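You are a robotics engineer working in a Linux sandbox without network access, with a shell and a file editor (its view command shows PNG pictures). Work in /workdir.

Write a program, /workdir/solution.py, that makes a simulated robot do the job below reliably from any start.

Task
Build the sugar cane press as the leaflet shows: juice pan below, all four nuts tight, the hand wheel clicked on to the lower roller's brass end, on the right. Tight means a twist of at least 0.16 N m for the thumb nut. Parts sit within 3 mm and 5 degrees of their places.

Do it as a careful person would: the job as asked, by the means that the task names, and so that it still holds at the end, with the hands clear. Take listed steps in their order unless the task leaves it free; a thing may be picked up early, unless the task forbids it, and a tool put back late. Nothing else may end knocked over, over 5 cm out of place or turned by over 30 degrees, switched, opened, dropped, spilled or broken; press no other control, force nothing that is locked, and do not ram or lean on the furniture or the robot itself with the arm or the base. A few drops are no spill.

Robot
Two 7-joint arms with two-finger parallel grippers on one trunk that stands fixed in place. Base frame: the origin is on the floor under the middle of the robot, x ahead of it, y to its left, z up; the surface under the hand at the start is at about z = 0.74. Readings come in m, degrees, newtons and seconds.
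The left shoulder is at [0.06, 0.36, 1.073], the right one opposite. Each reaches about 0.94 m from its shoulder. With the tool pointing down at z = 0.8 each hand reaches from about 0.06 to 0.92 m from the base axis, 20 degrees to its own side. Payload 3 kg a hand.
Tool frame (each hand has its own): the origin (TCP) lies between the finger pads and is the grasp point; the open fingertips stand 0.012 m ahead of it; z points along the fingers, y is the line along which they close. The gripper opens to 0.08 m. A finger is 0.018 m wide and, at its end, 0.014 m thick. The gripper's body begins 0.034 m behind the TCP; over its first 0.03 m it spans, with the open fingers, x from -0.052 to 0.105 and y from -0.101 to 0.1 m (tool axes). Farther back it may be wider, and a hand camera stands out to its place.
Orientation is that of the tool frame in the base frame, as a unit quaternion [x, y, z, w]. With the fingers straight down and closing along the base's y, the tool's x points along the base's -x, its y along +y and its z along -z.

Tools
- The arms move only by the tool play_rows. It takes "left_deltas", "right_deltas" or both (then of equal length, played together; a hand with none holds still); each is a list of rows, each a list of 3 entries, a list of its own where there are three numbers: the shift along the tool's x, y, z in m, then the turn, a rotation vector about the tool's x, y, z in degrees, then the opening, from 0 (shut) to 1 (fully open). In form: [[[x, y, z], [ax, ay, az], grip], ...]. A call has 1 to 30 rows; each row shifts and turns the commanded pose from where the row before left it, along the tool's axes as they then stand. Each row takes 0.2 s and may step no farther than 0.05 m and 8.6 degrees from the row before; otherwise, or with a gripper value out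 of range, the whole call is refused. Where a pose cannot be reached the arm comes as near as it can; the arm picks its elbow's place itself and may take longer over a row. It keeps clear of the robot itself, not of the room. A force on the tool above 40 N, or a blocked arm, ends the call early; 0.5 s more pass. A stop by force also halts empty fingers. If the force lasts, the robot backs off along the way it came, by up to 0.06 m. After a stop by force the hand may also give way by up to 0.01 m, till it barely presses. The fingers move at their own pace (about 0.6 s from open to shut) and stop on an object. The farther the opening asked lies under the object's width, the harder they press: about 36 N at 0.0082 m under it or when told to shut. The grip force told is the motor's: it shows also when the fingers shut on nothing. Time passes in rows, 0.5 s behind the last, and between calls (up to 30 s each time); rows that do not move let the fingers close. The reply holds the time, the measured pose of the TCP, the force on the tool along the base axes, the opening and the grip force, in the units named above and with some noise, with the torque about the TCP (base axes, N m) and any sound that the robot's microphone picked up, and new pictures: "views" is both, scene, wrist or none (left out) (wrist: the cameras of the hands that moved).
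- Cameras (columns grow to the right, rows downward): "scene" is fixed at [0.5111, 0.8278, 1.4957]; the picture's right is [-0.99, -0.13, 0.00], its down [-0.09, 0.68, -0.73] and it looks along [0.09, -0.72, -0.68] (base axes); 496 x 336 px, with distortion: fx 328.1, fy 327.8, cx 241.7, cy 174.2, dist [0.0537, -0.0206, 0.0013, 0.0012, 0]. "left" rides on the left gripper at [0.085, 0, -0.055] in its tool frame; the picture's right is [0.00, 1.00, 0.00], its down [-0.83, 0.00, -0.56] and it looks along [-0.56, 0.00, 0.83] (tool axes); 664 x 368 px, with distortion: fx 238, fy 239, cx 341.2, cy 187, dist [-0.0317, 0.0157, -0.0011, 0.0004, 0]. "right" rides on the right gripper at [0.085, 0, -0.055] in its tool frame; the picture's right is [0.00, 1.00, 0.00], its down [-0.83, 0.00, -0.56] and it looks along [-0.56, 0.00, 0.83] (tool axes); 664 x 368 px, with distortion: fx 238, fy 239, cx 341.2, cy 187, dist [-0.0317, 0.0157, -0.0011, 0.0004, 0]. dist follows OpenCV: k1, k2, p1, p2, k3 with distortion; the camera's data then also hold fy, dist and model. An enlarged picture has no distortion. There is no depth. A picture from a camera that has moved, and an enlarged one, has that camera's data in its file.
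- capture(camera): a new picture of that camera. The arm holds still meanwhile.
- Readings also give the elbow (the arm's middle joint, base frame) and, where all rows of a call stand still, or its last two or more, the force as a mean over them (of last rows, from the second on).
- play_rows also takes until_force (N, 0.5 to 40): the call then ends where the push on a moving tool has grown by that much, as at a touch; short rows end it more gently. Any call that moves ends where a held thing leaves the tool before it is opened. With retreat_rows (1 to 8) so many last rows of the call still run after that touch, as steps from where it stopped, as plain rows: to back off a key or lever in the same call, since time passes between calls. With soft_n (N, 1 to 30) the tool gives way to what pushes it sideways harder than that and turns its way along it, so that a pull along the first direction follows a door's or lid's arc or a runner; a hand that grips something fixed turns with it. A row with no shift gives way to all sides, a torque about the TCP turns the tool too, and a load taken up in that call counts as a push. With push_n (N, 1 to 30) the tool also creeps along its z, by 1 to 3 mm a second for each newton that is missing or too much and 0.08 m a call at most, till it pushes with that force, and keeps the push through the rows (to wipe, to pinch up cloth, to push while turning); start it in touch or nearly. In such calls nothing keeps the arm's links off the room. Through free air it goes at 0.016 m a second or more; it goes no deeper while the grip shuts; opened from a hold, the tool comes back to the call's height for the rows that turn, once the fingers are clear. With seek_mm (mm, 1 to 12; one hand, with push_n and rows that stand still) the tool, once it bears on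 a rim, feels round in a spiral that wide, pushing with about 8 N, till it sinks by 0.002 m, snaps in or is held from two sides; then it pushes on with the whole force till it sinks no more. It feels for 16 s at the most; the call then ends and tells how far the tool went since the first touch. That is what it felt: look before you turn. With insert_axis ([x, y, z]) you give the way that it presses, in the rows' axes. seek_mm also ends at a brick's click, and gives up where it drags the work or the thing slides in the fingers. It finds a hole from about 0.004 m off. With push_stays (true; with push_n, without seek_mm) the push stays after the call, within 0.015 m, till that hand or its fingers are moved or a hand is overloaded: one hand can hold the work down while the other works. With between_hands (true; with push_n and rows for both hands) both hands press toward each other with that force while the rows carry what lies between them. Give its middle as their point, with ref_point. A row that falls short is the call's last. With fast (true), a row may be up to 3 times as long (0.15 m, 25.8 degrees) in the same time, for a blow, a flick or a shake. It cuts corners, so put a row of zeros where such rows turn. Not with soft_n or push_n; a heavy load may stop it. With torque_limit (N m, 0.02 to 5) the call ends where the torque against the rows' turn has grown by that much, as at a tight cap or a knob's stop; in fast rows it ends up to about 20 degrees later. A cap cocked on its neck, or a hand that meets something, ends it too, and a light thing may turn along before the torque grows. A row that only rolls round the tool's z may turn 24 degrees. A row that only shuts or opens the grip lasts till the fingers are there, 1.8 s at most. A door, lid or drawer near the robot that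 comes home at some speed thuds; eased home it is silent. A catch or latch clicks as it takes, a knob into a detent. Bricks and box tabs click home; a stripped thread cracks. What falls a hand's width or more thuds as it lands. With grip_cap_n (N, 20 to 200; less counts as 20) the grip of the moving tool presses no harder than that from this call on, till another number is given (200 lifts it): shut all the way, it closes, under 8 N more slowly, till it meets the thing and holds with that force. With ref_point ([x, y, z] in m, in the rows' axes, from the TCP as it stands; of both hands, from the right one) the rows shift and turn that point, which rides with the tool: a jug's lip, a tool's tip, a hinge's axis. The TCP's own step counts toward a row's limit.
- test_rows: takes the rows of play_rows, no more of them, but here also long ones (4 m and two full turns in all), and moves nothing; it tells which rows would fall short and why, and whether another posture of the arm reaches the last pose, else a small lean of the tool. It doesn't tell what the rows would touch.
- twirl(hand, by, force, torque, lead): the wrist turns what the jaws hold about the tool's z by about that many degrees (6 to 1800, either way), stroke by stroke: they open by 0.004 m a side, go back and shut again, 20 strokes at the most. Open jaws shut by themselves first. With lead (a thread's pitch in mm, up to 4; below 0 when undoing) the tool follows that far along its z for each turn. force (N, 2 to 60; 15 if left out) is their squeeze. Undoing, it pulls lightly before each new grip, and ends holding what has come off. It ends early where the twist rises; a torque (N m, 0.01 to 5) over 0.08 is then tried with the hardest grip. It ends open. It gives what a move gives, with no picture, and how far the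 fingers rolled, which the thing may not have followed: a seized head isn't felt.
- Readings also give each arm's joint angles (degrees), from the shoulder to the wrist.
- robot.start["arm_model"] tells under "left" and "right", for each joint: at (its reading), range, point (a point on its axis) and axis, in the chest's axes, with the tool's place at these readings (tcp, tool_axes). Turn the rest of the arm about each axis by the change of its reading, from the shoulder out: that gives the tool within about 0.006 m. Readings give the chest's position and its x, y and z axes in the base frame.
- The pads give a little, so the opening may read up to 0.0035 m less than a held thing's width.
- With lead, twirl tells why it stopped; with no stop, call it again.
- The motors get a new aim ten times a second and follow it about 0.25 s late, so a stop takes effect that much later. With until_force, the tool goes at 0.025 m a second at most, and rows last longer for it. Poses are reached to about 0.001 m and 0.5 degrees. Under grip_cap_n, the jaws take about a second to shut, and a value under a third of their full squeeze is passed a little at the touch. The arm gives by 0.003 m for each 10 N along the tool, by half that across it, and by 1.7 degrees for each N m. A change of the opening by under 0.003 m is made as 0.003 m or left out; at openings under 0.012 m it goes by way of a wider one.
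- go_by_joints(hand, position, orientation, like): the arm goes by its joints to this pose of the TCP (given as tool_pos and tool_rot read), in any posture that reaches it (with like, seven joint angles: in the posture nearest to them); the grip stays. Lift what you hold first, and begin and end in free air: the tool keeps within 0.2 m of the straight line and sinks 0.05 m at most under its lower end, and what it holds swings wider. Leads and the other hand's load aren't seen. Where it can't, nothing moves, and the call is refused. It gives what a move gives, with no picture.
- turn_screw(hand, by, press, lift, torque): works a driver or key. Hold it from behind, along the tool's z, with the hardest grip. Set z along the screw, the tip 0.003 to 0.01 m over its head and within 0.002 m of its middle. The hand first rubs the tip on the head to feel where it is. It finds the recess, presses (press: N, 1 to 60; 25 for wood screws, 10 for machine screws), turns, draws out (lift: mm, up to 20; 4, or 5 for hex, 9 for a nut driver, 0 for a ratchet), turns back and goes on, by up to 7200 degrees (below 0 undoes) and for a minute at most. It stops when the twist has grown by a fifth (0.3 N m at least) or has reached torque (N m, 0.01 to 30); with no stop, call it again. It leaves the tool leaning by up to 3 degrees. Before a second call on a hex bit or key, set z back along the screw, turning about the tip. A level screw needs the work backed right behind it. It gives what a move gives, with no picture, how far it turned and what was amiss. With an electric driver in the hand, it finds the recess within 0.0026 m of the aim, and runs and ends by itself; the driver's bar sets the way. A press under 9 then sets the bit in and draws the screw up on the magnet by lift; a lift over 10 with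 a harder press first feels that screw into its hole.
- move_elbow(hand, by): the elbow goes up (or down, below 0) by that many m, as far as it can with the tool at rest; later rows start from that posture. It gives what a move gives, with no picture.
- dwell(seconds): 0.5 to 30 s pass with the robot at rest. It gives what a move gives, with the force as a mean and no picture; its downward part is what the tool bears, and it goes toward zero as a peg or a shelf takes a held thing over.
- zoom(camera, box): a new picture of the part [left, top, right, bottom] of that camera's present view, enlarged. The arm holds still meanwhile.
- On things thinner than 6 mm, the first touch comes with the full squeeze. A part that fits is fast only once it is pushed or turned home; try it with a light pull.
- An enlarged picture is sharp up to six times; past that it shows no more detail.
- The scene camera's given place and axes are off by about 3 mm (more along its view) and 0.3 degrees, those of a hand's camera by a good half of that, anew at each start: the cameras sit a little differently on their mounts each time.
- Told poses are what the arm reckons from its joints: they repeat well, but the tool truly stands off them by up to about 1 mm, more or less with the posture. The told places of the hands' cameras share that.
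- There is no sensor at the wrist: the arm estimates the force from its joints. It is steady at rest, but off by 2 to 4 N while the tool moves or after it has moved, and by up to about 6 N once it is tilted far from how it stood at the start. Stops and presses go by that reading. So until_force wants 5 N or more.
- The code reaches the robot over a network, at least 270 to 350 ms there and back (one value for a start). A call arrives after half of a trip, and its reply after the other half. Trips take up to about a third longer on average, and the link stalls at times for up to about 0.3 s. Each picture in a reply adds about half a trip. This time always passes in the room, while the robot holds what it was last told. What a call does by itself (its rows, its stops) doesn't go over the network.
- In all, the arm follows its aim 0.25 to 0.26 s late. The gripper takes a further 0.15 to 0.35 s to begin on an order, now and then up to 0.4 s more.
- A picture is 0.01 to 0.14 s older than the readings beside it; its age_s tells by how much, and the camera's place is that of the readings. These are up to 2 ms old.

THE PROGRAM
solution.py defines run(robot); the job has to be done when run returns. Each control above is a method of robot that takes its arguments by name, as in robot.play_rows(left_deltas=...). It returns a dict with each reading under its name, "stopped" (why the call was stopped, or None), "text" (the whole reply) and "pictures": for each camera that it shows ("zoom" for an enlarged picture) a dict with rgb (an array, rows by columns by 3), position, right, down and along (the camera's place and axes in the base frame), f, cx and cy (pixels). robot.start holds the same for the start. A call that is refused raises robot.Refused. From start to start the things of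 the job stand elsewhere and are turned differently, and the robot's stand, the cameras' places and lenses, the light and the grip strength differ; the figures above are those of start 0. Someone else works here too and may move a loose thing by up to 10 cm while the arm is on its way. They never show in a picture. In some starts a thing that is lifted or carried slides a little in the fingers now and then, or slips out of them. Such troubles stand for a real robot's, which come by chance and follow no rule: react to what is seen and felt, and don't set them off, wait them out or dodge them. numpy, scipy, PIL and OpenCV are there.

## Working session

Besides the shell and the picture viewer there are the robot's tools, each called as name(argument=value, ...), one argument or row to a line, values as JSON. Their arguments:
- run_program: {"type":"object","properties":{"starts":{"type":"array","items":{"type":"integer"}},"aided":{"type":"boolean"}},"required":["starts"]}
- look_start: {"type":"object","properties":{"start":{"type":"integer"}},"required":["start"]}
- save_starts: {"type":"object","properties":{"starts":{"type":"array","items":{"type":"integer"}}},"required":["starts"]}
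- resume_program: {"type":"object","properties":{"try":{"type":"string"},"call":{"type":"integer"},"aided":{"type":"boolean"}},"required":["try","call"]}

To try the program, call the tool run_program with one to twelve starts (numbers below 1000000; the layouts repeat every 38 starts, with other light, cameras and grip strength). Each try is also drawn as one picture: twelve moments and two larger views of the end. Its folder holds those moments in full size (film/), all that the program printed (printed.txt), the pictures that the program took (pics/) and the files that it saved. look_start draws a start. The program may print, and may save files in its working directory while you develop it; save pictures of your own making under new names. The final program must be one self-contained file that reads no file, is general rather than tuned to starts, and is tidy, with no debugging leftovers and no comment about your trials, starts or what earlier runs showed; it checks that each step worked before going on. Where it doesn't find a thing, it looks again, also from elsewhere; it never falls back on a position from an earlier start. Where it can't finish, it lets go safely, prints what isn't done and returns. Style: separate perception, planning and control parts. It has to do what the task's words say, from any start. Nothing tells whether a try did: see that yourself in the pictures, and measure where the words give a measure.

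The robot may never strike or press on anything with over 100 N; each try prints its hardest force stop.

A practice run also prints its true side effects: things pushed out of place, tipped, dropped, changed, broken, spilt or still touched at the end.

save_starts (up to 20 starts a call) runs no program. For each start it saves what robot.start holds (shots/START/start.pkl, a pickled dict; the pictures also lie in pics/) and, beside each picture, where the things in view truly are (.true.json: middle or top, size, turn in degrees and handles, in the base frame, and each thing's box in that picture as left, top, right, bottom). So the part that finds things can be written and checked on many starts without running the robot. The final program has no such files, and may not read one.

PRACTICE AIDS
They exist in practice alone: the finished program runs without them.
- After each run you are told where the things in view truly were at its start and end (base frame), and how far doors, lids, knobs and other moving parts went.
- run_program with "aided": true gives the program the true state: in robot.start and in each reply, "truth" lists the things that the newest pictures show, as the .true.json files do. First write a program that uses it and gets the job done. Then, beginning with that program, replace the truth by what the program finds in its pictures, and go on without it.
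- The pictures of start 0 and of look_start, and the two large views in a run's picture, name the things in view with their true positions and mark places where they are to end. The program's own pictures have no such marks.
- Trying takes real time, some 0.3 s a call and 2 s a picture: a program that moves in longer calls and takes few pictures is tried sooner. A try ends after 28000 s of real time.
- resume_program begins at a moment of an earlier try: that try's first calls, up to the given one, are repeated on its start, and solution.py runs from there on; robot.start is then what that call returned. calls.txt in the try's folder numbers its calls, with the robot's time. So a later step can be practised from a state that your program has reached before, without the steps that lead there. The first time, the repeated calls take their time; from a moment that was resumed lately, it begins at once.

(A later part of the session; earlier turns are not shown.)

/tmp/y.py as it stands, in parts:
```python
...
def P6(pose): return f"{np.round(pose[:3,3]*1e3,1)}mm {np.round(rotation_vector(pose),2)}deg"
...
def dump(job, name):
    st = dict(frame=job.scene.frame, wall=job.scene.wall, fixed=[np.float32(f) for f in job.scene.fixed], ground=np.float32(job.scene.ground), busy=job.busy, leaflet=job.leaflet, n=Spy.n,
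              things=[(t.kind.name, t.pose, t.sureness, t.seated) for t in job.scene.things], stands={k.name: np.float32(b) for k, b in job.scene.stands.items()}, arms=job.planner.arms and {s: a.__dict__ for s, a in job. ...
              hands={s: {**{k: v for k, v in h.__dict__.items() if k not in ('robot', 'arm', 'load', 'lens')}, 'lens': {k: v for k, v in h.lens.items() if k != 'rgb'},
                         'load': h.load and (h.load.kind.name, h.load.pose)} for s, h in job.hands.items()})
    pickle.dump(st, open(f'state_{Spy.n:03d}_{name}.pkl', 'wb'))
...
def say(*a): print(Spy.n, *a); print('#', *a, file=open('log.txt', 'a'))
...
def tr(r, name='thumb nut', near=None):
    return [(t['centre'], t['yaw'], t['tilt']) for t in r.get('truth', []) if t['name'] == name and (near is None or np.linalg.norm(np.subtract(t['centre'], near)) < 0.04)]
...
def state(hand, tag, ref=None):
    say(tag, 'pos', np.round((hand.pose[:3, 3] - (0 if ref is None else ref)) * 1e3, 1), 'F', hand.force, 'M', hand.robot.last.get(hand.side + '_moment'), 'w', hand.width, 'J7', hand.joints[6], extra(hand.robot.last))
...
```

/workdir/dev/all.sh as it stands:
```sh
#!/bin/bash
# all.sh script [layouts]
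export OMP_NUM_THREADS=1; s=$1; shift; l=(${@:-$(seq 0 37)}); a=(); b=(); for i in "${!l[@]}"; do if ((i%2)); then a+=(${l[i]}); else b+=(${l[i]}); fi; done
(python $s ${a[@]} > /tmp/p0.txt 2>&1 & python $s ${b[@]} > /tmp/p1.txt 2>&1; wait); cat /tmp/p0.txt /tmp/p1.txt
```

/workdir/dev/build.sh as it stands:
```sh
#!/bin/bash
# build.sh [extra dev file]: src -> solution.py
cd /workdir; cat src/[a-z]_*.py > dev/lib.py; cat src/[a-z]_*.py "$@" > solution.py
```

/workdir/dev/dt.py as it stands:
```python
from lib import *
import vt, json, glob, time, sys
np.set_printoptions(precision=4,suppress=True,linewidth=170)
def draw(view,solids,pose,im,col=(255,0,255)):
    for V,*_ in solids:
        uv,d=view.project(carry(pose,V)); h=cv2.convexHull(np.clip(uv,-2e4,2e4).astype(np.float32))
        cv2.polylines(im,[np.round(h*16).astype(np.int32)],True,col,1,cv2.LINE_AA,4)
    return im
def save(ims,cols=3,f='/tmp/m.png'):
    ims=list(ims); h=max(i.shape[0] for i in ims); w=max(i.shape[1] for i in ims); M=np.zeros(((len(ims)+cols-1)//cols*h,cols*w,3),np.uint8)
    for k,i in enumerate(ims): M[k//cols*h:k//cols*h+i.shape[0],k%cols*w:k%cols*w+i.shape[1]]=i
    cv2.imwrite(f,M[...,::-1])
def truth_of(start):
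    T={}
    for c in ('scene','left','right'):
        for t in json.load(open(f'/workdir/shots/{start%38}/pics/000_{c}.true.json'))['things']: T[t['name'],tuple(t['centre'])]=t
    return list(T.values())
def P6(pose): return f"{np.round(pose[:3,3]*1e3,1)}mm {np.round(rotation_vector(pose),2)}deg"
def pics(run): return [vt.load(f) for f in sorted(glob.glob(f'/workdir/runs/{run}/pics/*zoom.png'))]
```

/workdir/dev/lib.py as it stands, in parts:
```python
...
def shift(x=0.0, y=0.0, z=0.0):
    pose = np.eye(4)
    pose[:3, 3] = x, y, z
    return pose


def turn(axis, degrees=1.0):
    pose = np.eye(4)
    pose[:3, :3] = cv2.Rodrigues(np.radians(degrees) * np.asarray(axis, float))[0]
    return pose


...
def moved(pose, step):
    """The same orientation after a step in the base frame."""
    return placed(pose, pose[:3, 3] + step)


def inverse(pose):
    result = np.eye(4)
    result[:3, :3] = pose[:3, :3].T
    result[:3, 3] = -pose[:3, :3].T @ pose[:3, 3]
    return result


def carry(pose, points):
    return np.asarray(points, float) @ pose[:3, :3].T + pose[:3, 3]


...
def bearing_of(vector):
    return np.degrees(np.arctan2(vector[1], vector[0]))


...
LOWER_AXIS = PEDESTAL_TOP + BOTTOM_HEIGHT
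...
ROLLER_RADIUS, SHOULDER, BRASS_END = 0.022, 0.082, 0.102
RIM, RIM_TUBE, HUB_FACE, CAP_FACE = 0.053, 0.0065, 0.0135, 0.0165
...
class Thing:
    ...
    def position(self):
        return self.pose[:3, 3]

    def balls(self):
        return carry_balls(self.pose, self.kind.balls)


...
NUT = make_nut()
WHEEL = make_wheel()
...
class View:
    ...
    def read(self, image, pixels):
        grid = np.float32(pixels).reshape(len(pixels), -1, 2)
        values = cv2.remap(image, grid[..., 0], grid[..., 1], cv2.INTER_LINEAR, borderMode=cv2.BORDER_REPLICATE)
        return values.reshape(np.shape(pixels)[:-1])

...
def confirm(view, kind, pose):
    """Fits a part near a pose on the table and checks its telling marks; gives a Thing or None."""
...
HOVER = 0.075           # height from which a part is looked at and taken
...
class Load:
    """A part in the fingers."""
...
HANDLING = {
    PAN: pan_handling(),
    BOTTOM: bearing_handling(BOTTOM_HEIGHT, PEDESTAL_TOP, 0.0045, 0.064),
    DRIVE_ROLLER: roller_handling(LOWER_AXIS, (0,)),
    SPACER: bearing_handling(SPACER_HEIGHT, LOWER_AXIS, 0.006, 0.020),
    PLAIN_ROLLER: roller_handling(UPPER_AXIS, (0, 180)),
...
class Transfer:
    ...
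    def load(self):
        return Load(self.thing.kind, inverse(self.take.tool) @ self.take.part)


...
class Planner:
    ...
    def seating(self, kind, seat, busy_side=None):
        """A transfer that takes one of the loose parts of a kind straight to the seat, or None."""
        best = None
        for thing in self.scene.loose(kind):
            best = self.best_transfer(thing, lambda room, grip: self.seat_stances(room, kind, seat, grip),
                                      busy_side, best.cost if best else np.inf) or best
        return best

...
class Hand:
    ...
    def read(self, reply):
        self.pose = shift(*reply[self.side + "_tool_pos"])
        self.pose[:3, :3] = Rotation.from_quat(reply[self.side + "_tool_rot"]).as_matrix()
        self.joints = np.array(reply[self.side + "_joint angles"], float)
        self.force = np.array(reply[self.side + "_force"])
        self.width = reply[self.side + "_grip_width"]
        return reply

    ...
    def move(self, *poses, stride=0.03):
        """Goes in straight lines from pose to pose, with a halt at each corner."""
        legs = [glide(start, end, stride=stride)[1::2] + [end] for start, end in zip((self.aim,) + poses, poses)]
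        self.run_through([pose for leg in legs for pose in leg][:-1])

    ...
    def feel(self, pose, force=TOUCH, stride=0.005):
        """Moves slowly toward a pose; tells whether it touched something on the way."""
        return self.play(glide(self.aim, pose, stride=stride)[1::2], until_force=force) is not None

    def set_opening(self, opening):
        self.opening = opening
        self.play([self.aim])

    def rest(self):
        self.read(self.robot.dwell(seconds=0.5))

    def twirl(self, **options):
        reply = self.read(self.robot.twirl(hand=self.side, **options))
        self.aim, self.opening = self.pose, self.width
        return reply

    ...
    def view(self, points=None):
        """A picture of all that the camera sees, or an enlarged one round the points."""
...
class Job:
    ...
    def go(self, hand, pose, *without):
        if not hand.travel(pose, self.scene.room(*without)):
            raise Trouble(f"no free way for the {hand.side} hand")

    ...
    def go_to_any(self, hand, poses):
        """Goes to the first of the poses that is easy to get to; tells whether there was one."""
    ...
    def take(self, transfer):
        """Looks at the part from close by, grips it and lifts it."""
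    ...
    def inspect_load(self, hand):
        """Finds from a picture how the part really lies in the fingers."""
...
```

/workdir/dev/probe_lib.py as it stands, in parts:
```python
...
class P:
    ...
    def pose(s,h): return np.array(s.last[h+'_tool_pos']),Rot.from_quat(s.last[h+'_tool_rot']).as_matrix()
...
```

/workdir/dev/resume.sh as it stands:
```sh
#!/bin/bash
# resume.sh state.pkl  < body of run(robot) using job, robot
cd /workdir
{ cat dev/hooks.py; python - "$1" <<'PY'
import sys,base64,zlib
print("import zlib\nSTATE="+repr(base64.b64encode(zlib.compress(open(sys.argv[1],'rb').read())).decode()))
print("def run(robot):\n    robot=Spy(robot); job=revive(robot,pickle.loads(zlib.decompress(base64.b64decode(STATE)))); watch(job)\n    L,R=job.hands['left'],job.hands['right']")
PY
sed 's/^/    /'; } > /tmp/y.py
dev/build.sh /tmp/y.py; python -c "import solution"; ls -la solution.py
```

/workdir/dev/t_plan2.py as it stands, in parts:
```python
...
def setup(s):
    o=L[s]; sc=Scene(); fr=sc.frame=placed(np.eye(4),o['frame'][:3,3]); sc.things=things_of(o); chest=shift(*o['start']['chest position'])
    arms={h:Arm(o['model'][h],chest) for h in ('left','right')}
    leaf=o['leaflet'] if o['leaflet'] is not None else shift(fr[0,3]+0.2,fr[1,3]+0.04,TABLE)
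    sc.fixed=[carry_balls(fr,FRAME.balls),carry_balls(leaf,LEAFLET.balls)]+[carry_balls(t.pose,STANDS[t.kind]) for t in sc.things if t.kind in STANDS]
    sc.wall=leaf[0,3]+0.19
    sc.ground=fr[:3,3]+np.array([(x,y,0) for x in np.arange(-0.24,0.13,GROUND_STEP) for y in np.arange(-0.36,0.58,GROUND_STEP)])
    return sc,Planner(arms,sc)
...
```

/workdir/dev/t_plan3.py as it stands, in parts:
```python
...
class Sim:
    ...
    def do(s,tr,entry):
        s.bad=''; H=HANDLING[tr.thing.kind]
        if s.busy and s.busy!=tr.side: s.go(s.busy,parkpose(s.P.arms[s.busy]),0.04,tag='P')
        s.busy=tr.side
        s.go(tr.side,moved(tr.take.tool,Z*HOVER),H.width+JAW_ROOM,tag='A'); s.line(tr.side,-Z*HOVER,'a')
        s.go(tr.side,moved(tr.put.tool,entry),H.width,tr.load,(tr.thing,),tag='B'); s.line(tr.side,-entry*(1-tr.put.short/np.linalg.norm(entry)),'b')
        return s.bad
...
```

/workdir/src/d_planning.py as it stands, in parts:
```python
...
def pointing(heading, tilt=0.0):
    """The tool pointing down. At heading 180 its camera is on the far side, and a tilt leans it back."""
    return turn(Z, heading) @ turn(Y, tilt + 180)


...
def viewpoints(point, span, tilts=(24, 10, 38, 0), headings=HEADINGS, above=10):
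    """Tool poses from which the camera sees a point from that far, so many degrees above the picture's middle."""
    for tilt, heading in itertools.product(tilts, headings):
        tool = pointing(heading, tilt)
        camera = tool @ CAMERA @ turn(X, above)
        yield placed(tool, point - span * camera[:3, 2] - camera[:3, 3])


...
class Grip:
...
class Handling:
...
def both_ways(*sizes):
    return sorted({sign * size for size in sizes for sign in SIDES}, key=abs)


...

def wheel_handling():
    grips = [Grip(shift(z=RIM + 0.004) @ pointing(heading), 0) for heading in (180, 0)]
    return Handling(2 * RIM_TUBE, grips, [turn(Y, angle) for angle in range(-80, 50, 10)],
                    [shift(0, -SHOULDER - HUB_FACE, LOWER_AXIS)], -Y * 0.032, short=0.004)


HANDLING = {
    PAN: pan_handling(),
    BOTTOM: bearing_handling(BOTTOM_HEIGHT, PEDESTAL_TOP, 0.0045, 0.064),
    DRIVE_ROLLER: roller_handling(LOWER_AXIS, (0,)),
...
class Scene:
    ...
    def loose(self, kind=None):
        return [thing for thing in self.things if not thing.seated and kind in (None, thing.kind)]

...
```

View /tmp/m.png

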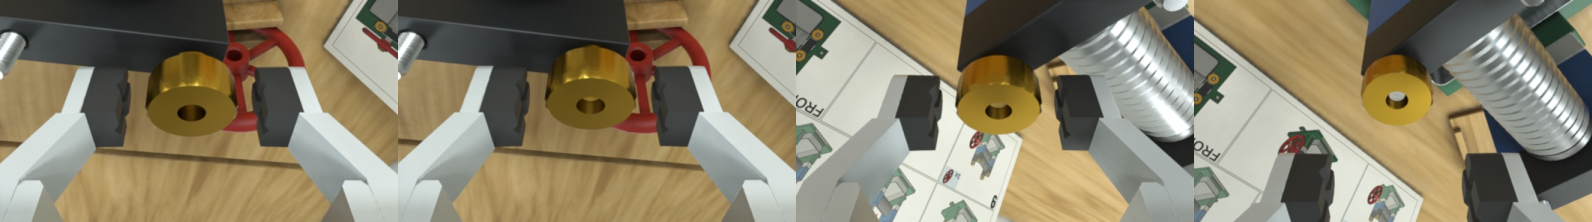

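resume_program(
  try="017_start0",
  call=200,
  aided=true,
)

```text
start 0: the program ran to its end; ended at 586 s after 10 calls; force stops 0; side effects: none; picture: runs/018_start0/film.png
truly, at the start (base frame, m): juice pan middle [0.738, -0.286, 0.755], turned 87.0 degrees; bottom bearing middle [0.53, 0.339, 0.751], turned 8.0 degrees; bottom bearing middle [0.607, 0.463, 0.751], turned 43.0 degrees; spacer bearing middle [0.548, 0.247, 0.765], turned 96.0 degrees; spacer bearing middle [0.611, 0.352, 0.765], turned 100.0 degrees; clamp bearing middle [0.539, 0.15, 0.756], turned 153.0 degrees; clamp bearing middle [0.558, -0.095, 0.756], turned 110.0 degrees; drive roller middle [0.734, 0.241, 0.77], turned 157.0 degrees; plain roller middle [0.812, 0.221, 0.77], turned 157.0 degrees; thumb nut middle [0.514, -0.03, 0.748], turned 162.0 degrees; thumb nut middle [0.663, -0.112, 0.748], turned -61.0 degrees; thumb nut middle [0.559, -0.201, 0.748], turned 154.0 degrees; thumb nut middle [0.664, -0.178, 0.748], turned -177.0 degrees; hand wheel middle [0.799, -0.146, 0.805], turned 105.0 degrees; roller rest middle [0.774, 0.238, 0.748], turned -113.0 degrees; wheel holder middle [0.798, -0.142, 0.757], turned -75.0 degrees
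truly, at the end (base frame, m): juice pan middle [0.707, 0.04, 0.767], turned 90.0 degrees; bottom bearing middle [0.708, 0.101, 0.821], turned 90.0 degrees; bottom bearing middle [0.707, -0.022, 0.821], turned 89.0 degrees; spacer bearing middle [0.708, 0.103, 0.857], turned 90.0 degrees; spacer bearing middle [0.707, -0.022, 0.857], turned 90.0 degrees; clamp bearing middle [0.708, 0.102, 0.898], turned 90.0 degrees; clamp bearing middle [0.707, -0.022, 0.898], turned 90.0 degrees; drive roller middle [0.708, 0.027, 0.832], turned 180.0 degrees; plain roller middle [0.708, 0.041, 0.882], turned 180.0 degrees; thumb nut middle [0.514, -0.03, 0.748], turned 162.0 degrees; thumb nut middle [0.663, -0.112, 0.748], turned -61.0 degrees; thumb nut middle [0.559, -0.201, 0.748], turned 154.0 degrees; thumb nut middle [0.737, -0.022, 0.923], turned 23.0 degrees; hand wheel middle [0.799, -0.146, 0.805], turned 105.0 degrees; wheel holder middle [0.798, -0.142, 0.757], turned -75.0 degrees; leaflet middle [1.02, 0.039, 0.873], turned -93.0 degrees
201 twirl 0.22 pos [ 0.1 -0.5 -8.5] F [ 0.6 -0.6 -1.4] M [-0.12, 0.11, -0.21] w 0.0396 J7 -15.3 {'stopped': 'the twist at the wrist rose to the torque asked for', 'clock': 523.1, 'fingers rolled': 1.0, 'strokes': 2}
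202 [([0.737, -0.022, 0.923], 23.0, 0)]
203 twirl 0.3 pos [ 0.1 -0.5 -8.3] F [ 0.4  1.1 -2.2] M [-0.11, -0.03, -0.13] w 0.04 J7 -11.5 {'stopped': 'the twist at the wrist rose to the torque asked for', 'clock': 536.4, 'fingers rolled': 2.0, 'strokes': 2}
204 [([0.737, -0.022, 0.923], 23.0, 0)]
205 twirl 0.4 pos [-0.1 -0.5 -9.1] F [ 2.   0.  -1.5] M [0.05, 0.22, -0.17] w 0.041 J7 73.3 {'stopped': None, 'clock': 546.6, 'fingers rolled': 90.0, 'strokes': 2}
206 [([0.737, -0.022, 0.923], 23.0, 0)]
207 twirl 0.6 pos [ 0.1 -0.9 -9.3] F [ 1.8  0.  -2.3] M [-0.2, 0.19, -0.15] w 0.0408 J7 102.0 {'stopped': None, 'clock': 562.8, 'fingers rolled': 90.0, 'strokes': 2}
208 [([0.737, -0.022, 0.923], 23.0, 0)]
209 twirl 0.9 pos [-0.1 -0.8 -8.2] F [ 1.9 -1.1 -2.8] M [0.11, 0.32, -0.16] w 0.0421 J7 74.3 {'stopped': None, 'clock': 585.5, 'fingers rolled': 90.0, 'strokes': 2}
210 [([0.737, -0.022, 0.923], 23.0, 0)]
0001, -0.0, 1.073]
chest axes: [[1.0, 0.0, 0.0], [0.0, 1.0, 0.0], [0.0, 0.0, 1.0]]
fingers rolled: 90.0
strokes: 2
```

```bash
cd /workdir
dev/resume.sh runs/017_start0/state_200_tight.pkl <<'E'
hand=R; seat=HANDLING[NUT].seats[0]; job.scene.things.append(Thing(NUT,job.scene.frame@seat,seated=True)); hand.load=None
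for s in HANDLING[NUT].seats[1:]:
    if s[1,3]<0: job.scene.things.append(Thing(NUT,job.scene.frame@s,seated=True))
hand.move(moved(hand.aim,Z*0.04))
seat=HANDLING[WHEEL].seats[0]
t=job.planner.seating(WHEEL,seat,job.busy); say(t.side,P6(t.take.tool),P6(t.put.tool),t.put.short,P6(t.thing.pose))
hand=job.take(t); state(hand,'taken'); dump(job,'wheel')
W=lambda: say(tr(hand.robot.last,'hand wheel'),tr(hand.robot.last,'drive roller'), 'believed', P6(hand.pose@hand.load.pose) if hand.load else '')
keep=hand.load.pose.copy(); job.inspect_load(hand); W(); hand.load.pose=keep; W()
job.go(hand,moved(t.put.tool,HANDLING[WHEEL].entry)); job.inspect_load(hand); W(); hand.load.pose=keep; W(); hand.view(); dump(job,'lined')
tool=hand.frame@inverse(job.scene.frame)@t.put.part@inverse(hand.load.pose)
hand.move(moved(tool,-Y*0.026)); state(hand,'before',tool[:3,3])
hand.feel(moved(tool,Y*0.003),stride=0.003); state(hand,'touch',tool[:3,3]); hand.view(carry(t.put.part,WHEEL.balls[:,:3])); W(); dump(job,'touch')
E
```

```text
-rw-r--r-- 1 agent agent 130320 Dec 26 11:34 solution.py
```

resume_program(
  try="017_start0",
  call=200,
  aided=true,
)

```text
start 0: the program ran to its end; ended at 537 s after 16 calls; force stops 0; side effects: cp wheel is still touched; picture: runs/019_start0/film.png
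truly, at the start (base frame, m): juice pan middle [0.738, -0.286, 0.755], turned 87.0 degrees; bottom bearing middle [0.53, 0.339, 0.751], turned 8.0 degrees; bottom bearing middle [0.607, 0.463, 0.751], turned 43.0 degrees; spacer bearing middle [0.548, 0.247, 0.765], turned 96.0 degrees; spacer bearing middle [0.611, 0.352, 0.765], turned 100.0 degrees; clamp bearing middle [0.539, 0.15, 0.756], turned 153.0 degrees; clamp bearing middle [0.558, -0.095, 0.756], turned 110.0 degrees; drive roller middle [0.734, 0.241, 0.77], turned 157.0 degrees; plain roller middle [0.812, 0.221, 0.77], turned 157.0 degrees; thumb nut middle [0.514, -0.03, 0.748], turned 162.0 degrees; thumb nut middle [0.663, -0.112, 0.748], turned -61.0 degrees; thumb nut middle [0.559, -0.201, 0.748], turned 154.0 degrees; thumb nut middle [0.664, -0.178, 0.748], turned -177.0 degrees; hand wheel middle [0.799, -0.146, 0.805], turned 105.0 degrees; roller rest middle [0.774, 0.238, 0.748], turned -113.0 degrees; wheel holder middle [0.798, -0.142, 0.757], turned -75.0 degrees
truly, at the end (base frame, m): juice pan middle [0.707, 0.04, 0.767], turned 90.0 degrees; bottom bearing middle [0.708, 0.103, 0.821], turned 90.0 degrees; bottom bearing middle [0.707, -0.022, 0.821], turned 89.0 degrees; spacer bearing middle [0.708, 0.103, 0.857], turned 90.0 degrees; spacer bearing middle [0.707, -0.022, 0.857], turned 90.0 degrees; clamp bearing middle [0.708, 0.103, 0.898], turned 90.0 degrees; clamp bearing middle [0.707, -0.022, 0.898], turned 90.0 degrees; drive roller middle [0.708, 0.031, 0.832], turned 180.0 degrees; plain roller middle [0.708, 0.041, 0.882], turned 180.0 degrees; thumb nut middle [0.514, -0.03, 0.748], turned 162.0 degrees; thumb nut middle [0.663, -0.112, 0.748], turned -61.0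 degrees; thumb nut middle [0.559, -0.201, 0.748], turned 154.0 degrees; thumb nut middle [0.737, -0.022, 0.923], turned 25.0 degrees; hand wheel middle [0.695, -0.065, 0.816], turned -18.0 degrees; wheel holder middle [0.798, -0.142, 0.757], turned -75.0 degrees; roller rest middle [0.776, 0.237, 0.748], turned -113.0 degrees
201 right [ 790.7 -147.6  861.1]mm [-176.49  -23.31  -15.44]deg [658.2 -55.  858.5]mm [155.74  -0.03  90.17]deg 0.004 [ 800.3 -145.   805. ]mm [ 0.    0.   15.05]deg
208 taken pos [ 788.6 -147.7  935.9] F [ 0.8  0.6 -3.8] M [-0.05, 0.16, -0.07] w 0.0138 J7 -164.5 {'stopped': None, 'clock': 526.7, "right joints allow a turn about the tool's z of": [310.0, -50.0]}
209 [([0.798, -0.145, 0.88], 111.0, 91)] [([0.708, 0.027, 0.832], 180.0, 90)] believed [ 796.5 -144.1  877.1]mm [  2.71 -10.9   15.56]deg
209 [([0.798, -0.145, 0.88], 111.0, 91)] [([0.708, 0.027, 0.832], 180.0, 90)] believed [ 798.  -145.2  879.7]mm [ 1.27 -9.78 15.54]deg
212 [([0.698, -0.088, 0.817], 1.0, 90)] [([0.708, 0.027, 0.832], 180.0, 90)] believed [708.7 -86.5 822.3]mm [  0.14 -60.83   0.14]deg
212 [([0.698, -0.088, 0.817], 1.0, 90)] [([0.708, 0.027, 0.832], 180.0, 90)] believed [707.6 -86.5 831.1]mm [  0.24 -60.     0.36]deg
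214 before pos [ -0.  -26.5   0.4] F [ 1.6 -1.  -5.2] M [0.14, -0.01, 0.21] w 0.0136 J7 -30.3 {'stopped': None, 'clock': 533.2, "right joints allow a turn about the tool's z of": [210.0, -250.0]}
215 touch pos [1.2 0.3 0.8] F [ 2.4 -6.  -2.3] M [-0.11, -0.13, -0.06] w 0.0138 J7 -33.7 {'stopped': None, 'clock': 536.1, "right joints allow a turn about the tool's z of": [200.0, -260.0]}
216 [([0.695, -0.065, 0.816], -18.0, 83)] [([0.708, 0.031, 0.832], 180.0, 90)] believed [709.  -55.5 831.2]mm [ -0.6  -60.51  -0.6 ]deg
```

```bash
cd /workdir; ls runs/019_start0 runs/019_start0/pics | tr '\n' ' '; python dev/lastpics.py - 5 3 0.7; cat dev/mont.py dev/lastpics.py; grep -i wheel runs/019_start0/log.txt | cut -c1-200
```

```text
runs/019_start0: calls.txt film film.png held_209.jpg held_212.jpg log.txt pics printed.txt solution.py state_208_wheel.pkl state_213_lined.pkl state_216_touch.pkl  runs/019_start0/pics: 244_zoom.json 244_zoom.png 248_zoom.json 248_zoom.png 253_zoom.json 253_zoom.png 256_zoom.json 256_zoom.png 257_zoom.json 257_zoom.png 260_zoom.json 260_zoom.png ['248_zoom.png', '253_zoom.png', '256_zoom.png', '257_zoom.png', '260_zoom.png']
import sys,cv2,numpy as np
out=sys.argv[1]; cols=int(sys.argv[2]); sc=float(sys.argv[3]); fs=sys.argv[4:]
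ims=[cv2.imread(f) for f in fs]
ims=[cv2.resize(i,None,fx=sc,fy=sc,interpolation=cv2.INTER_CUBIC if sc>1 else cv2.INTER_AREA) for i in ims]
h=max(i.shape[0] for i in ims); w=max(i.shape[1] for i in ims)
rows=(len(ims)+cols-1)//cols
M=np.zeros((rows*h,cols*w,3),np.uint8)
for k,i in enumerate(ims):
    M[k//cols*h:k//cols*h+i.shape[0],k%cols*w:k%cols*w+i.shape[1]]=i
cv2.imwrite(out,M)
from dt import *
run=sorted(glob.glob('/workdir/runs/*'))[-1] if sys.argv[1]=='-' else '/workdir/runs/'+sys.argv[1]
fs=sorted(glob.glob(run+'/pics/*.png'),key=lambda f:int(f.split('/')[-1].split('_')[0]))[-int(sys.argv[2]):]; print([f.split('/')[-1] for f in fs])
k=float(sys.argv[4]) if len(sys.argv)>4 else 1
save([cv2.resize(cv2.imread(f),None,fx=k,fy=k,interpolation=cv2.INTER_AREA)[...,::-1] for f in fs],int(sys.argv[3]) if len(sys.argv)>3 else 2)
# 201 take right hand wheel [ 0.8003 -0.145   0.805 ] to [ 0.7077 -0.0551  0.8301] 0.5 2.6
# 209 held hand wheel [-1.6 -1.4  2.4]mm [1.27 1.3  0.08]deg {'brass': 0.35, 'red': 0.69} 0.0138
# 212 held hand wheel [-7.  -0.   5.4]mm [-0.19  0.83  0.13]deg {'brass': 0.13, 'red': 0.22} 0.0138
```

View /tmp/m.png

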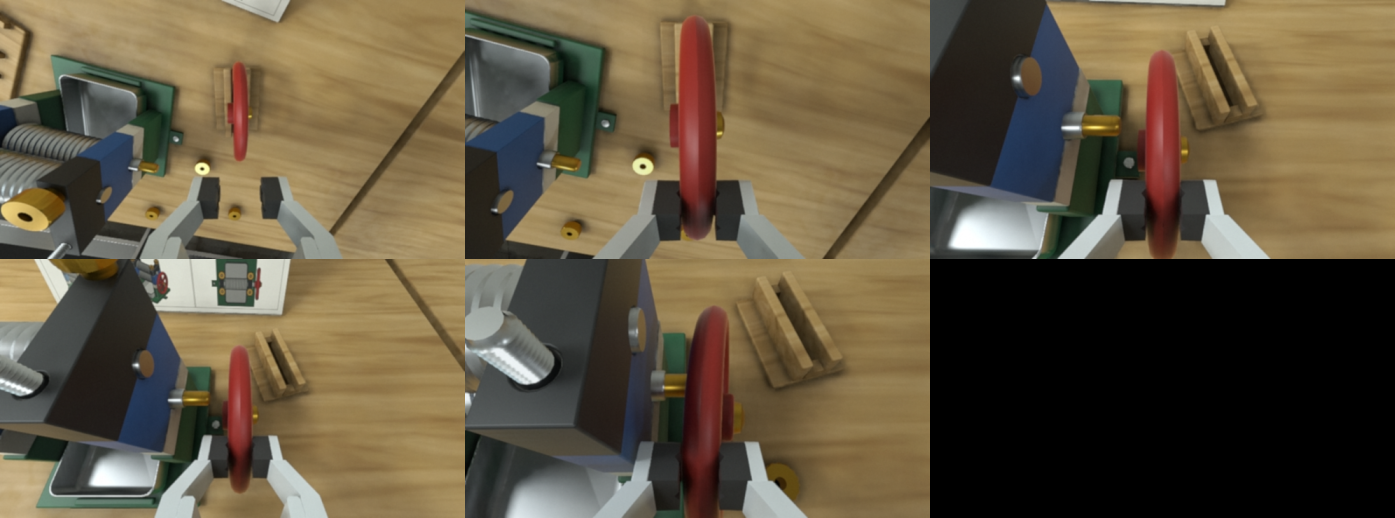

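```bash
cd /workdir; python - <<'E'
import re
p='src/d_planning.py'; s=open(p).read()
a=s.index('def wheel_handling():'); b=s.index('HANDLING = {')
s=s[:a]+'''def wheel_handling():
    """The wheel is heavy, so it hangs from the top of its rim; the hand leans outward to clear the nuts."""
    grips = [Grip(shift(z=RIM) @ turn(X, lean) @ pointing(heading, tilt) @ shift(z=-0.003), abs(tilt) / 60)
             for lean in (30, 42) for heading in (180, 0) for tilt in both_ways(0, 20, 40)]
    return Handling(2 * RIM_TUBE, grips, [turn(Y, angle) for angle in both_ways(0, 10)],
                    [shift(0, -SHOULDER - HUB_FACE, LOWER_AXIS)], -Y * 0.034, short=0.004)


'''+s[b:]
open(p,'w').write(s)
E
dev/build.sh; cd dev; cat t_plan2.py | head -14; cat > t_wheel.py <<'E'
from t_plan3 import *
for s in map(int,sys.argv[1:]) if sys.argv[1:] else L:
    sc,P=setup(s)
    for k,H in HANDLING.items():
        if k is WHEEL: continue
        for seat in H.seats:
            t=sc.loose(k)[0]; t.pose=sc.frame@seat; t.seated=True
    w=sc.loose(WHEEL)[0]; t0=time.time()
    tr=P.seating(WHEEL,HANDLING[WHEEL].seats[0],'right')
    S=Sim(sc,P)
    print(s,sc.frame[:2,3].round(2),w.position[:2].round(2),round(bearing_of(w.pose[:3,0])), tr and (tr.side,round(tr.cost,1),tr.put.tool[:3,2].round(2),tr.put.tool[:3,0].round(1),tr.put.short,S.do(tr,HANDLING[WHEEL].entry)),round(time.time()-t0),flush=True)
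E
./all.sh t_wheel.py
```

```text
from t_plan import *
def setup(s):
    o=L[s]; sc=Scene(); fr=sc.frame=placed(np.eye(4),o['frame'][:3,3]); sc.things=things_of(o); chest=shift(*o['start']['chest position'])
    arms={h:Arm(o['model'][h],chest) for h in ('left','right')}
    leaf=o['leaflet'] if o['leaflet'] is not None else shift(fr[0,3]+0.2,fr[1,3]+0.04,TABLE)
    sc.fixed=[carry_balls(fr,FRAME.balls),carry_balls(leaf,LEAFLET.balls)]+[carry_balls(t.pose,STANDS[t.kind]) for t in sc.things if t.kind in STANDS]
    sc.wall=leaf[0,3]+0.19
    sc.ground=fr[:3,3]+np.array([(x,y,0) for x in np.arange(-0.24,0.13,GROUND_STEP) for y in np.arange(-0.36,0.58,GROUND_STEP)])
    return sc,Planner(arms,sc)
if __name__=='__main__':
  for s in map(int,sys.argv[1:]) if sys.argv[1:] else L:
    sc,P=setup(s); line=f'{s:2d} '; t0=time.time(); side=None
    for k,H in HANDLING.items():
        for seat in H.seats:
1 [0.56 0.09] [ 0.49 -0.07] 11 ('right', np.float64(3.0), array([-0.13,  0.67, -0.73]), array([-1. ,  0. ,  0.2]), np.float64(0.004), '') 0
3 [0.66 0.09] [ 0.75 -0.11] 23 ('right', np.float64(3.0), array([ 0.  ,  0.67, -0.74]), array([-1.,  0., -0.]), np.float64(0.004), '') 1
5 [ 0.76 -0.01] [ 0.8 -0.2] -29 ('right', np.float64(3.0), array([-0.13,  0.67, -0.73]), array([-1. ,  0. ,  0.2]), np.float64(0.004), '') 5
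7 [0.66 0.14] [ 0.67 -0.02] 13 ('right', np.float64(3.0), array([ 0.  ,  0.67, -0.74]), array([-1.,  0., -0.]), np.float64(0.004), '') 1
9 [0.65 0.09] [ 0.61 -0.08] -26 ('right', np.float64(3.0), array([ 0.  ,  0.67, -0.74]), array([-1.,  0., -0.]), np.float64(0.004), '') 0
11 [0.66 0.04] [ 0.7  -0.21] 21 ('right', np.float64(3.0), array([ 0.13,  0.67, -0.73]), array([-1. ,  0. , -0.2]), np.float64(0.004), '') 0
13 [0.6  0.04] [ 0.67 -0.18] -11 ('right', np.float64(3.0), array([-0.13,  0.67, -0.73]), array([-1. ,  0. ,  0.2]), np.float64(0.004), '') 0
15 [0.61 0.04] [ 0.7  -0.12] 28 ('right', np.float64(3.0), array([ 0.13,  0.67, -0.73]), array([-1. ,  0. , -0.2]), np.float64(0.004), '') 1
17 [ 0.66 -0.01] [ 0.6  -0.22] 18 ('right', np.float64(3.0), array([ 0.13,  0.67, -0.73]), array([-1. ,  0. , -0.2]), np.float64(0.004), '') 1
19 [ 0.56 -0.01] [ 0.46 -0.16] -9 ('right', np.float64(3.3), array([-0.13,  0.67, -0.73]), array([-1. ,  0. ,  0.2]), np.float64(0.004), '') 0
21 [0.66 0.14] [ 0.7 -0.1] 17 ('right', np.float64(3.0), array([ 0.  ,  0.67, -0.74]), array([-1.,  0., -0.]), np.float64(0.004), '') 0
23 [0.61 0.14] [ 0.7  -0.06] 22 ('right', np.float64(3.0), array([-0.13,  0.67, -0.73]), array([-1. ,  0. ,  0.2]), np.float64(0.004), '') 3
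25 [ 0.75 -0.06] [ 0.75 -0.29] -31 ('right', np.float64(3.0), array([-0.13,  0.67, -0.73]), array([-1. ,  0. ,  0.2]), np.float64(0.004), '') 2
27 [ 0.66 -0.06] [ 0.65 -0.23] -27 ('right', np.float64(3.0), array([ 0.13,  0.67, -0.73]), array([-1. ,  0. , -0.2]), np.float64(0.004), '') 5
29 [ 0.67 -0.01] [ 0.73 -0.22] 18 ('right', np.float64(3.0), array([ 0.13,  0.67, -0.73]), array([-1. ,  0. , -0.2]), np.float64(0.004), '') 0
31 [0.71 0.04] [ 0.79 -0.14] -1 ('right', np.float64(3.0), array([-0.13,  0.67, -0.73]), array([-1. ,  0. ,  0.2]), np.float64(0.004), '') 0
33 [ 0.66 -0.01] [ 0.72 -0.18] -21 ('right', np.float64(3.0), array([-0.13,  0.67, -0.73]), array([-1. ,  0. ,  0.2]), np.float64(0.004), '') 2
35 [ 0.66 -0.01] [ 0.64 -0.22] 10 ('right', np.float64(3.0), array([ 0.13,  0.67, -0.73]), array([-1. ,  0. , -0.2]), np.float64(0.004), '') 1
37 [0.66 0.14] [ 0.73 -0.03] 0 ('right', np.float64(3.0), array([-0.13,  0.67, -0.73]), array([-1. ,  0. ,  0.2]), np.float64(0.004), '') 0
0 [0.71 0.04] [ 0.8  -0.15] 15 ('right', np.float64(3.0), array([ 0.13,  0.67, -0.73]), array([-1. ,  0. , -0.2]), np.float64(0.004), '') 1
2 [0.71 0.04] [ 0.77 -0.2 ] 35 ('right', np.float64(3.2), array([ 0.13,  0.67, -0.73]), array([-1. ,  0. , -0.2]), np.float64(0.004), '') 1
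4 [0.65 0.09] [ 0.67 -0.12] 27 ('right', np.float64(3.0), array([ 0.  ,  0.67, -0.74]), array([-1.,  0., -0.]), np.float64(0.004), '') 5
6 [0.55 0.09] [ 0.66 -0.14] 25 ('right', np.float64(3.0), array([ 0.  ,  0.67, -0.74]), array([-1.,  0., -0.]), np.float64(0.004), '') 1
8 [0.56 0.19] [ 0.58 -0.  ] -30 ('right', np.float64(3.0), array([-0.13,  0.67, -0.73]), array([-1. ,  0. ,  0.2]), np.float64(0.004), '') 0
10 [0.81 0.14] [ 0.8  -0.07] 33 ('right', np.float64(4.4), array([ 0.13,  0.67, -0.73]), array([-1. ,  0. , -0.2]), np.float64(0.004), '') 0
12 [0.66 0.04] [ 0.68 -0.12] 12 ('right', np.float64(3.0), array([ 0.13,  0.67, -0.73]), array([-1. ,  0. , -0.2]), np.float64(0.004), '') 0
14 [ 0.71 -0.06] [ 0.68 -0.22] 6 ('right', np.float64(3.0), array([ 0.13,  0.67, -0.73]), array([-1. ,  0. , -0.2]), np.float64(0.004), '') 0
16 [0.65 0.14] [ 0.67 -0.07] 3 ('right', np.float64(3.0), array([-0.13,  0.67, -0.73]), array([-1. ,  0. ,  0.2]), np.float64(0.004), '') 0
18 [ 0.76 -0.06] [ 0.77 -0.27] 0 ('right', np.float64(3.0), array([-0.13,  0.67, -0.73]), array([-1. ,  0. ,  0.2]), np.float64(0.004), '') 0
20 [ 0.71 -0.06] [ 0.71 -0.29] 22 ('right', np.float64(3.0), array([ 0.13,  0.67, -0.73]), array([-1. ,  0. , -0.2]), np.float64(0.004), '') 0
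22 [0.65 0.09] [ 0.64 -0.12] -13 ('right', np.float64(3.0), array([-0.13,  0.67, -0.73]), array([-1. ,  0. ,  0.2]), np.float64(0.004), '') 0
24 [0.66 0.14] [ 0.6  -0.09] -10 ('right', np.float64(3.0), array([-0.13,  0.67, -0.73]), array([-1. ,  0. ,  0.2]), np.float64(0.004), '') 0
26 [0.66 0.09] [ 0.78 -0.11] 14 ('right', np.float64(3.1), array([ 0.  ,  0.67, -0.74]), array([-1.,  0., -0.]), np.float64(0.004), '') 1
28 [0.61 0.04] [ 0.66 -0.18] -1 ('right', np.float64(3.0), array([-0.13,  0.67, -0.73]), array([-1. ,  0. ,  0.2]), np.float64(0.004), '') 0
30 [ 0.66 -0.01] [ 0.71 -0.22] 24 ('right', np.float64(3.0), array([ 0.13,  0.67, -0.73]), array([-1. ,  0. , -0.2]), np.float64(0.004), '') 0
32 [0.61 0.04] [ 0.66 -0.18] 11 ('right', np.float64(3.0), array([-0.13,  0.67, -0.73]), array([-1. ,  0. ,  0.2]), np.float64(0.004), '') 1
34 [ 0.76 -0.01] [ 0.84 -0.23] -26 ('right', np.float64(3.0), array([-0.13,  0.67, -0.73]), array([-1. ,  0. ,  0.2]), np.float64(0.004), '') 3
36 [0.71 0.09] [ 0.82 -0.14] -33 ('right', np.float64(3.0), array([-0.13,  0.67, -0.73]), array([-1. ,  0. ,  0.2]), np.float64(0.004), '') 3
```

```bash
cd /workdir; dev/resume.sh runs/017_start0/state_200_tight.pkl <<'E'
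hand=R; seat=HANDLING[NUT].seats[0]; job.scene.things.append(Thing(NUT,job.scene.frame@seat,seated=True)); hand.load=None
for s in HANDLING[NUT].seats[1:]:
    if s[1,3]<0: job.scene.things.append(Thing(NUT,job.scene.frame@s,seated=True))
hand.move(moved(hand.aim,Z*0.04))
seat=HANDLING[WHEEL].seats[0]
t=job.planner.seating(WHEEL,seat,job.busy); say(t.side,P6(t.take.tool),P6(t.put.tool),t.put.short,P6(t.thing.pose))
W=lambda: say(tr(hand.robot.last,'hand wheel'),tr(hand.robot.last,'drive roller'), 'believed', P6(hand.pose@hand.load.pose) if hand.load else '')
hand.opening=0.025; job.go(hand,moved(t.take.tool,Z*HOVER)); v=hand.view(); seen=confirm(v,WHEEL,t.thing.pose); say('seen',P6(seen.pose)); W()
tool=seen.pose@inverse(t.thing.pose)@t.take.tool
hand.move(moved(tool,Z*0.03)); say(hand.feel(tool)); state(hand,'down',tool[:3,3]); hand.set_opening(0); state(hand,'shut',tool[:3,3])
job.scene.things.remove(t.thing); hand.load=Load(WHEEL,inverse(hand.pose)@seen.pose@inverse(t.thing.pose)@t.take.part)
keep=hand.load.pose.copy(); job.inspect_load(hand); W(); hand.load.pose=keep; W()
hand.move(moved(hand.aim,Z*HOVER),stride=0.02); state(hand,'taken'); dump(job,'wheel')
keep=hand.load.pose.copy(); job.inspect_load(hand); W(); hand.load.pose=keep; W()
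job.go(hand,moved(t.put.tool,HANDLING[WHEEL].entry)); job.inspect_load(hand); W(); hand.load.pose=keep; W(); hand.view(); dump(job,'lined')
tool=hand.frame@inverse(job.scene.frame)@t.put.part@inverse(hand.load.pose)
hand.move(moved(tool,-Y*0.026)); state(hand,'before',tool[:3,3])
for y in (-0.014,-0.008,-0.003):
    hand.feel(moved(tool,Y*y),stride=0.003); state(hand,'touch',tool[:3,3]); hand.view(carry(t.put.part,WHEEL.balls[:,:3])); W(); dump(job,'touch')
E
```

```text
-rw-r--r-- 1 agent agent 131154 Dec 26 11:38 solution.py
```

resume_program(
  try="017_start0",
  call=200,
  aided=true,
)

```text
start 0: the program crashed; ended at 520 s after 7 calls; force stops 0; side effects: none; picture: runs/020_start0/film.png
truly, at the start (base frame, m): juice pan middle [0.738, -0.286, 0.755], turned 87.0 degrees; bottom bearing middle [0.53, 0.339, 0.751], turned 8.0 degrees; bottom bearing middle [0.607, 0.463, 0.751], turned 43.0 degrees; spacer bearing middle [0.548, 0.247, 0.765], turned 96.0 degrees; spacer bearing middle [0.611, 0.352, 0.765], turned 100.0 degrees; clamp bearing middle [0.539, 0.15, 0.756], turned 153.0 degrees; clamp bearing middle [0.558, -0.095, 0.756], turned 110.0 degrees; drive roller middle [0.734, 0.241, 0.77], turned 157.0 degrees; plain roller middle [0.812, 0.221, 0.77], turned 157.0 degrees; thumb nut middle [0.514, -0.03, 0.748], turned 162.0 degrees; thumb nut middle [0.663, -0.112, 0.748], turned -61.0 degrees; thumb nut middle [0.559, -0.201, 0.748], turned 154.0 degrees; thumb nut middle [0.664, -0.178, 0.748], turned -177.0 degrees; hand wheel middle [0.799, -0.146, 0.805], turned 105.0 degrees; roller rest middle [0.774, 0.238, 0.748], turned -113.0 degrees; wheel holder middle [0.798, -0.142, 0.757], turned -75.0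 degrees
truly, at the end (base frame, m): juice pan middle [0.707, 0.04, 0.767], turned 90.0 degrees; bottom bearing middle [0.708, 0.101, 0.821], turned 90.0 degrees; bottom bearing middle [0.707, -0.022, 0.821], turned 89.0 degrees; spacer bearing middle [0.708, 0.103, 0.857], turned 90.0 degrees; spacer bearing middle [0.707, -0.022, 0.857], turned 90.0 degrees; clamp bearing middle [0.708, 0.102, 0.898], turned 90.0 degrees; clamp bearing middle [0.707, -0.022, 0.898], turned 90.0 degrees; drive roller middle [0.708, 0.027, 0.832], turned 180.0 degrees; plain roller middle [0.708, 0.041, 0.882], turned 180.0 degrees; thumb nut middle [0.514, -0.03, 0.748], turned 162.0 degrees; thumb nut middle [0.663, -0.112, 0.748], turned -61.0 degrees; thumb nut middle [0.559, -0.201, 0.748], turned 154.0 degrees; thumb nut middle [0.737, -0.022, 0.923], turned 25.0 degrees; hand wheel middle [0.799, -0.146, 0.805], turned 105.0 degrees; wheel holder middle [0.798, -0.142, 0.757], turned -75.0 degrees; leaflet middle [1.02, 0.039, 0.873], turned -93.0 degrees
201 right [ 791.5 -149.5  859.4]mm [-26.92 161.75  64.25]deg [697.9 -57.  884.5]mm [ -5.37 159.13  61.04]deg 0.004 [ 800.3 -145.   805. ]mm [ 0.    0.   15.05]deg
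204 seen [ 794.7 -147.4  805. ]mm [ 0.    0.   17.09]deg
204 [([0.799, -0.146, 0.805], 105.0, 92)] [([0.708, 0.027, 0.832], 180.0, 90)] believed 
206 True
206 down pos [ 0.1 -0.4 22.2] F [ 1.2 -2.9 -0.7] M [0.3, 0.09, 0.07] w 0.0246 J7 -30.8 {'stopped': "stopped in row 4 (right hand): the force on the tool changed by as much as was asked; the commanded pose now lies on the row's line, as far along as the tool got", 'clock': 518.2, "right joints allow a turn about the tool's z of": [160.0, -200.0], 'stopped in row 4 (right hand)': "the force on the tool changed by as much as was asked; the commanded pose now lies on the row's line, as far along as the tool got"}
207 shut pos [ 0.1 -0.4 22.2] F [ 1.2 -2.6 -1.2] M [0.3, 0.08, 0.07] w 0.0 J7 -30.8 {'stopped': None, 'clock': 519.6, "right joints allow a turn about the tool's z of": [160.0, -200.0]}
Traceback (most recent call last):
  File "solution.py", line 1718, in run
    keep=hand.load.pose.copy(); job.inspect_load(hand); W(); hand.load.pose=keep; W()
                                ~~~~~~~~~~~~~~~~^^^^^^
  File "solution.py", line 1674, in g
    r = f(*a, **k)
  File "solution.py", line 1538, in inspect_load
    self.check_hold(hand)
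    ~~~~~~~~~~~~~~~^^^^^^
  File "solution.py", line 1534, in check_hold
    raise Trouble(f"the {kind.name} slipped out of the fingers")
<run_path>.Trouble: the hand wheel slipped out of the fingers
```

```bash
cd /workdir; python dev/lastpics.py - 8 3 0.7; grep -i wheel runs/020_start0/log.txt | cut -c1-200
```

```text
['244_zoom.png', '248_zoom.png']
```

View /tmp/m.png

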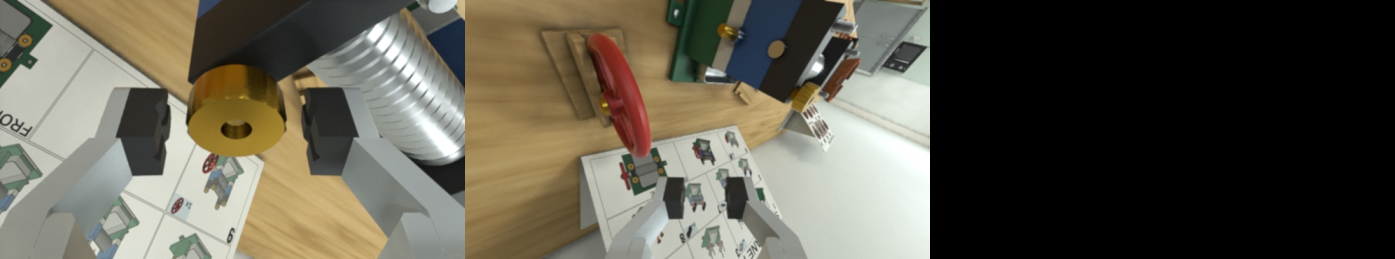

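```bash
cd /workdir; sed -i 's/for lean in (30, 42)/for lean in (22, 28)/; s/-Y \* 0.034, short=0.004)/-Y * 0.036, short=0.008)/' src/d_planning.py
dev/resume.sh runs/017_start0/state_200_tight.pkl <<'E'
hand=R; seat=HANDLING[NUT].seats[0]; job.scene.things.append(Thing(NUT,job.scene.frame@seat,seated=True)); hand.load=None
for s in HANDLING[NUT].seats[1:]:
    if s[1,3]<0: job.scene.things.append(Thing(NUT,job.scene.frame@s,seated=True))
hand.move(moved(hand.aim,Z*0.04))
seat=HANDLING[WHEEL].seats[0]
t=job.planner.seating(WHEEL,seat,job.busy); say(t.side,P6(t.take.tool),P6(t.put.tool),t.put.short,P6(t.thing.pose))
W=lambda: say(tr(hand.robot.last,'hand wheel'),tr(hand.robot.last,'drive roller'), 'believed', P6(hand.pose@hand.load.pose) if hand.load else '')
hand.opening=0.08
for hd,tl in (((-90,-120),(24,10)),((90,60),(-10,0,10)),((180,),(24,38)),((0,),(0,10))):
    if job.go_to_any(hand,viewpoints(t.thing.position,0.2,tl,hd,12)): hand.rest(); hand.view(carry(t.thing.pose,WHEEL.balls[:,:3])); say('view',hd)
hand.opening=0.036; job.go(hand,moved(t.take.tool,Z*HOVER)); v=hand.view(); seen=confirm(v,WHEEL,t.thing.pose); say('seen',P6(seen.pose)); W()
seen.pose[:3,3]=(0.7988,-0.1457,0.805)
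tool=seen.pose@inverse(t.thing.pose)@t.take.tool
hand.move(moved(tool,Z*0.03)); say(hand.feel(tool)); state(hand,'down',tool[:3,3]); hand.set_opening(0); state(hand,'shut',tool[:3,3])
job.scene.things.remove(t.thing); hand.load=Load(WHEEL,inverse(hand.pose)@seen.pose@inverse(t.thing.pose)@t.take.part)
keep=hand.load.pose.copy(); job.inspect_load(hand); W(); hand.load.pose=keep; W()
hand.move(moved(hand.aim,Z*HOVER),stride=0.02); state(hand,'taken'); dump(job,'wheel')
job.go(hand,moved(t.put.tool,HANDLING[WHEEL].entry)); job.inspect_load(hand); W(); hand.load.pose=keep; W(); dump(job,'lined')
tool=hand.frame@inverse(job.scene.frame)@t.put.part@inverse(hand.load.pose)
hand.move(moved(tool,-Y*0.026)); state(hand,'before',tool[:3,3])
for y in (-0.014,-0.007):
    hand.feel(moved(tool,Y*y),stride=0.003); state(hand,'touch',tool[:3,3]); hand.view(carry(t.put.part,WHEEL.balls[:,:3])); W(); dump(job,'touch')
E
```

```text
-rw-r--r-- 1 agent agent 131358 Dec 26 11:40 solution.py
```

resume_program(
  try="017_start0",
  call=200,
  aided=true,
)

```text
start 0: the program crashed; ended at 512 s after 1 calls; force stops 0; side effects: none; picture: runs/021_start0/film.png
truly, at the start (base frame, m): juice pan middle [0.738, -0.286, 0.755], turned 87.0 degrees; bottom bearing middle [0.53, 0.339, 0.751], turned 8.0 degrees; bottom bearing middle [0.607, 0.463, 0.751], turned 43.0 degrees; spacer bearing middle [0.548, 0.247, 0.765], turned 96.0 degrees; spacer bearing middle [0.611, 0.352, 0.765], turned 100.0 degrees; clamp bearing middle [0.539, 0.15, 0.756], turned 153.0 degrees; clamp bearing middle [0.558, -0.095, 0.756], turned 110.0 degrees; drive roller middle [0.734, 0.241, 0.77], turned 157.0 degrees; plain roller middle [0.812, 0.221, 0.77], turned 157.0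 degrees; thumb nut middle [0.514, -0.03, 0.748], turned 162.0 degrees; thumb nut middle [0.663, -0.112, 0.748], turned -61.0 degrees; thumb nut middle [0.559, -0.201, 0.748], turned 154.0 degrees; thumb nut middle [0.664, -0.178, 0.748], turned -177.0 degrees; hand wheel middle [0.799, -0.146, 0.805], turned 105.0 degrees; roller rest middle [0.774, 0.238, 0.748], turned -113.0 degrees; wheel holder middle [0.798, -0.142, 0.757], turned -75.0 degrees
truly, at the end (base frame, m): juice pan middle [0.707, 0.04, 0.767], turned 90.0 degrees; bottom bearing middle [0.708, 0.101, 0.821], turned 90.0 degrees; bottom bearing middle [0.707, -0.022, 0.821], turned 89.0 degrees; spacer bearing middle [0.708, 0.103, 0.857], turned 90.0 degrees; spacer bearing middle [0.707, -0.022, 0.857], turned 90.0 degrees; clamp bearing middle [0.708, 0.102, 0.898], turned 90.0 degrees; clamp bearing middle [0.707, -0.022, 0.898], turned 90.0 degrees; drive roller middle [0.708, 0.027, 0.832], turned 180.0 degrees; plain roller middle [0.708, 0.041, 0.882], turned 180.0 degrees; thumb nut middle [0.514, -0.03, 0.748], turned 162.0 degrees; thumb nut middle [0.663, -0.112, 0.748], turned -61.0 degrees; thumb nut middle [0.559, -0.201, 0.748], turned 154.0 degrees; thumb nut middle [0.737, -0.022, 0.923], turned 25.0 degrees; hand wheel middle [0.799, -0.146, 0.805], turned 105.0 degrees; wheel holder middle [0.798, -0.142, 0.757], turned -75.0 degrees; leaflet middle [1.02, 0.039, 0.873], turned -93.0 degrees
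Traceback (most recent call last):
  File "solution.py", line 1712, in run
    t=job.planner.seating(WHEEL,seat,job.busy); say(t.side,P6(t.take.tool),P6(t.put.tool),t.put.short,P6(t.thing.pose))
                                                    ^^^^^^
AttributeError: 'NoneType' object has no attribute 'side'
```

```bash
cd /workdir; python dev/lastpics.py - 9 3 0.8; grep -i wheel runs/021_start0/log.txt | cut -c1-200
```

```text
['244_zoom.png']
```

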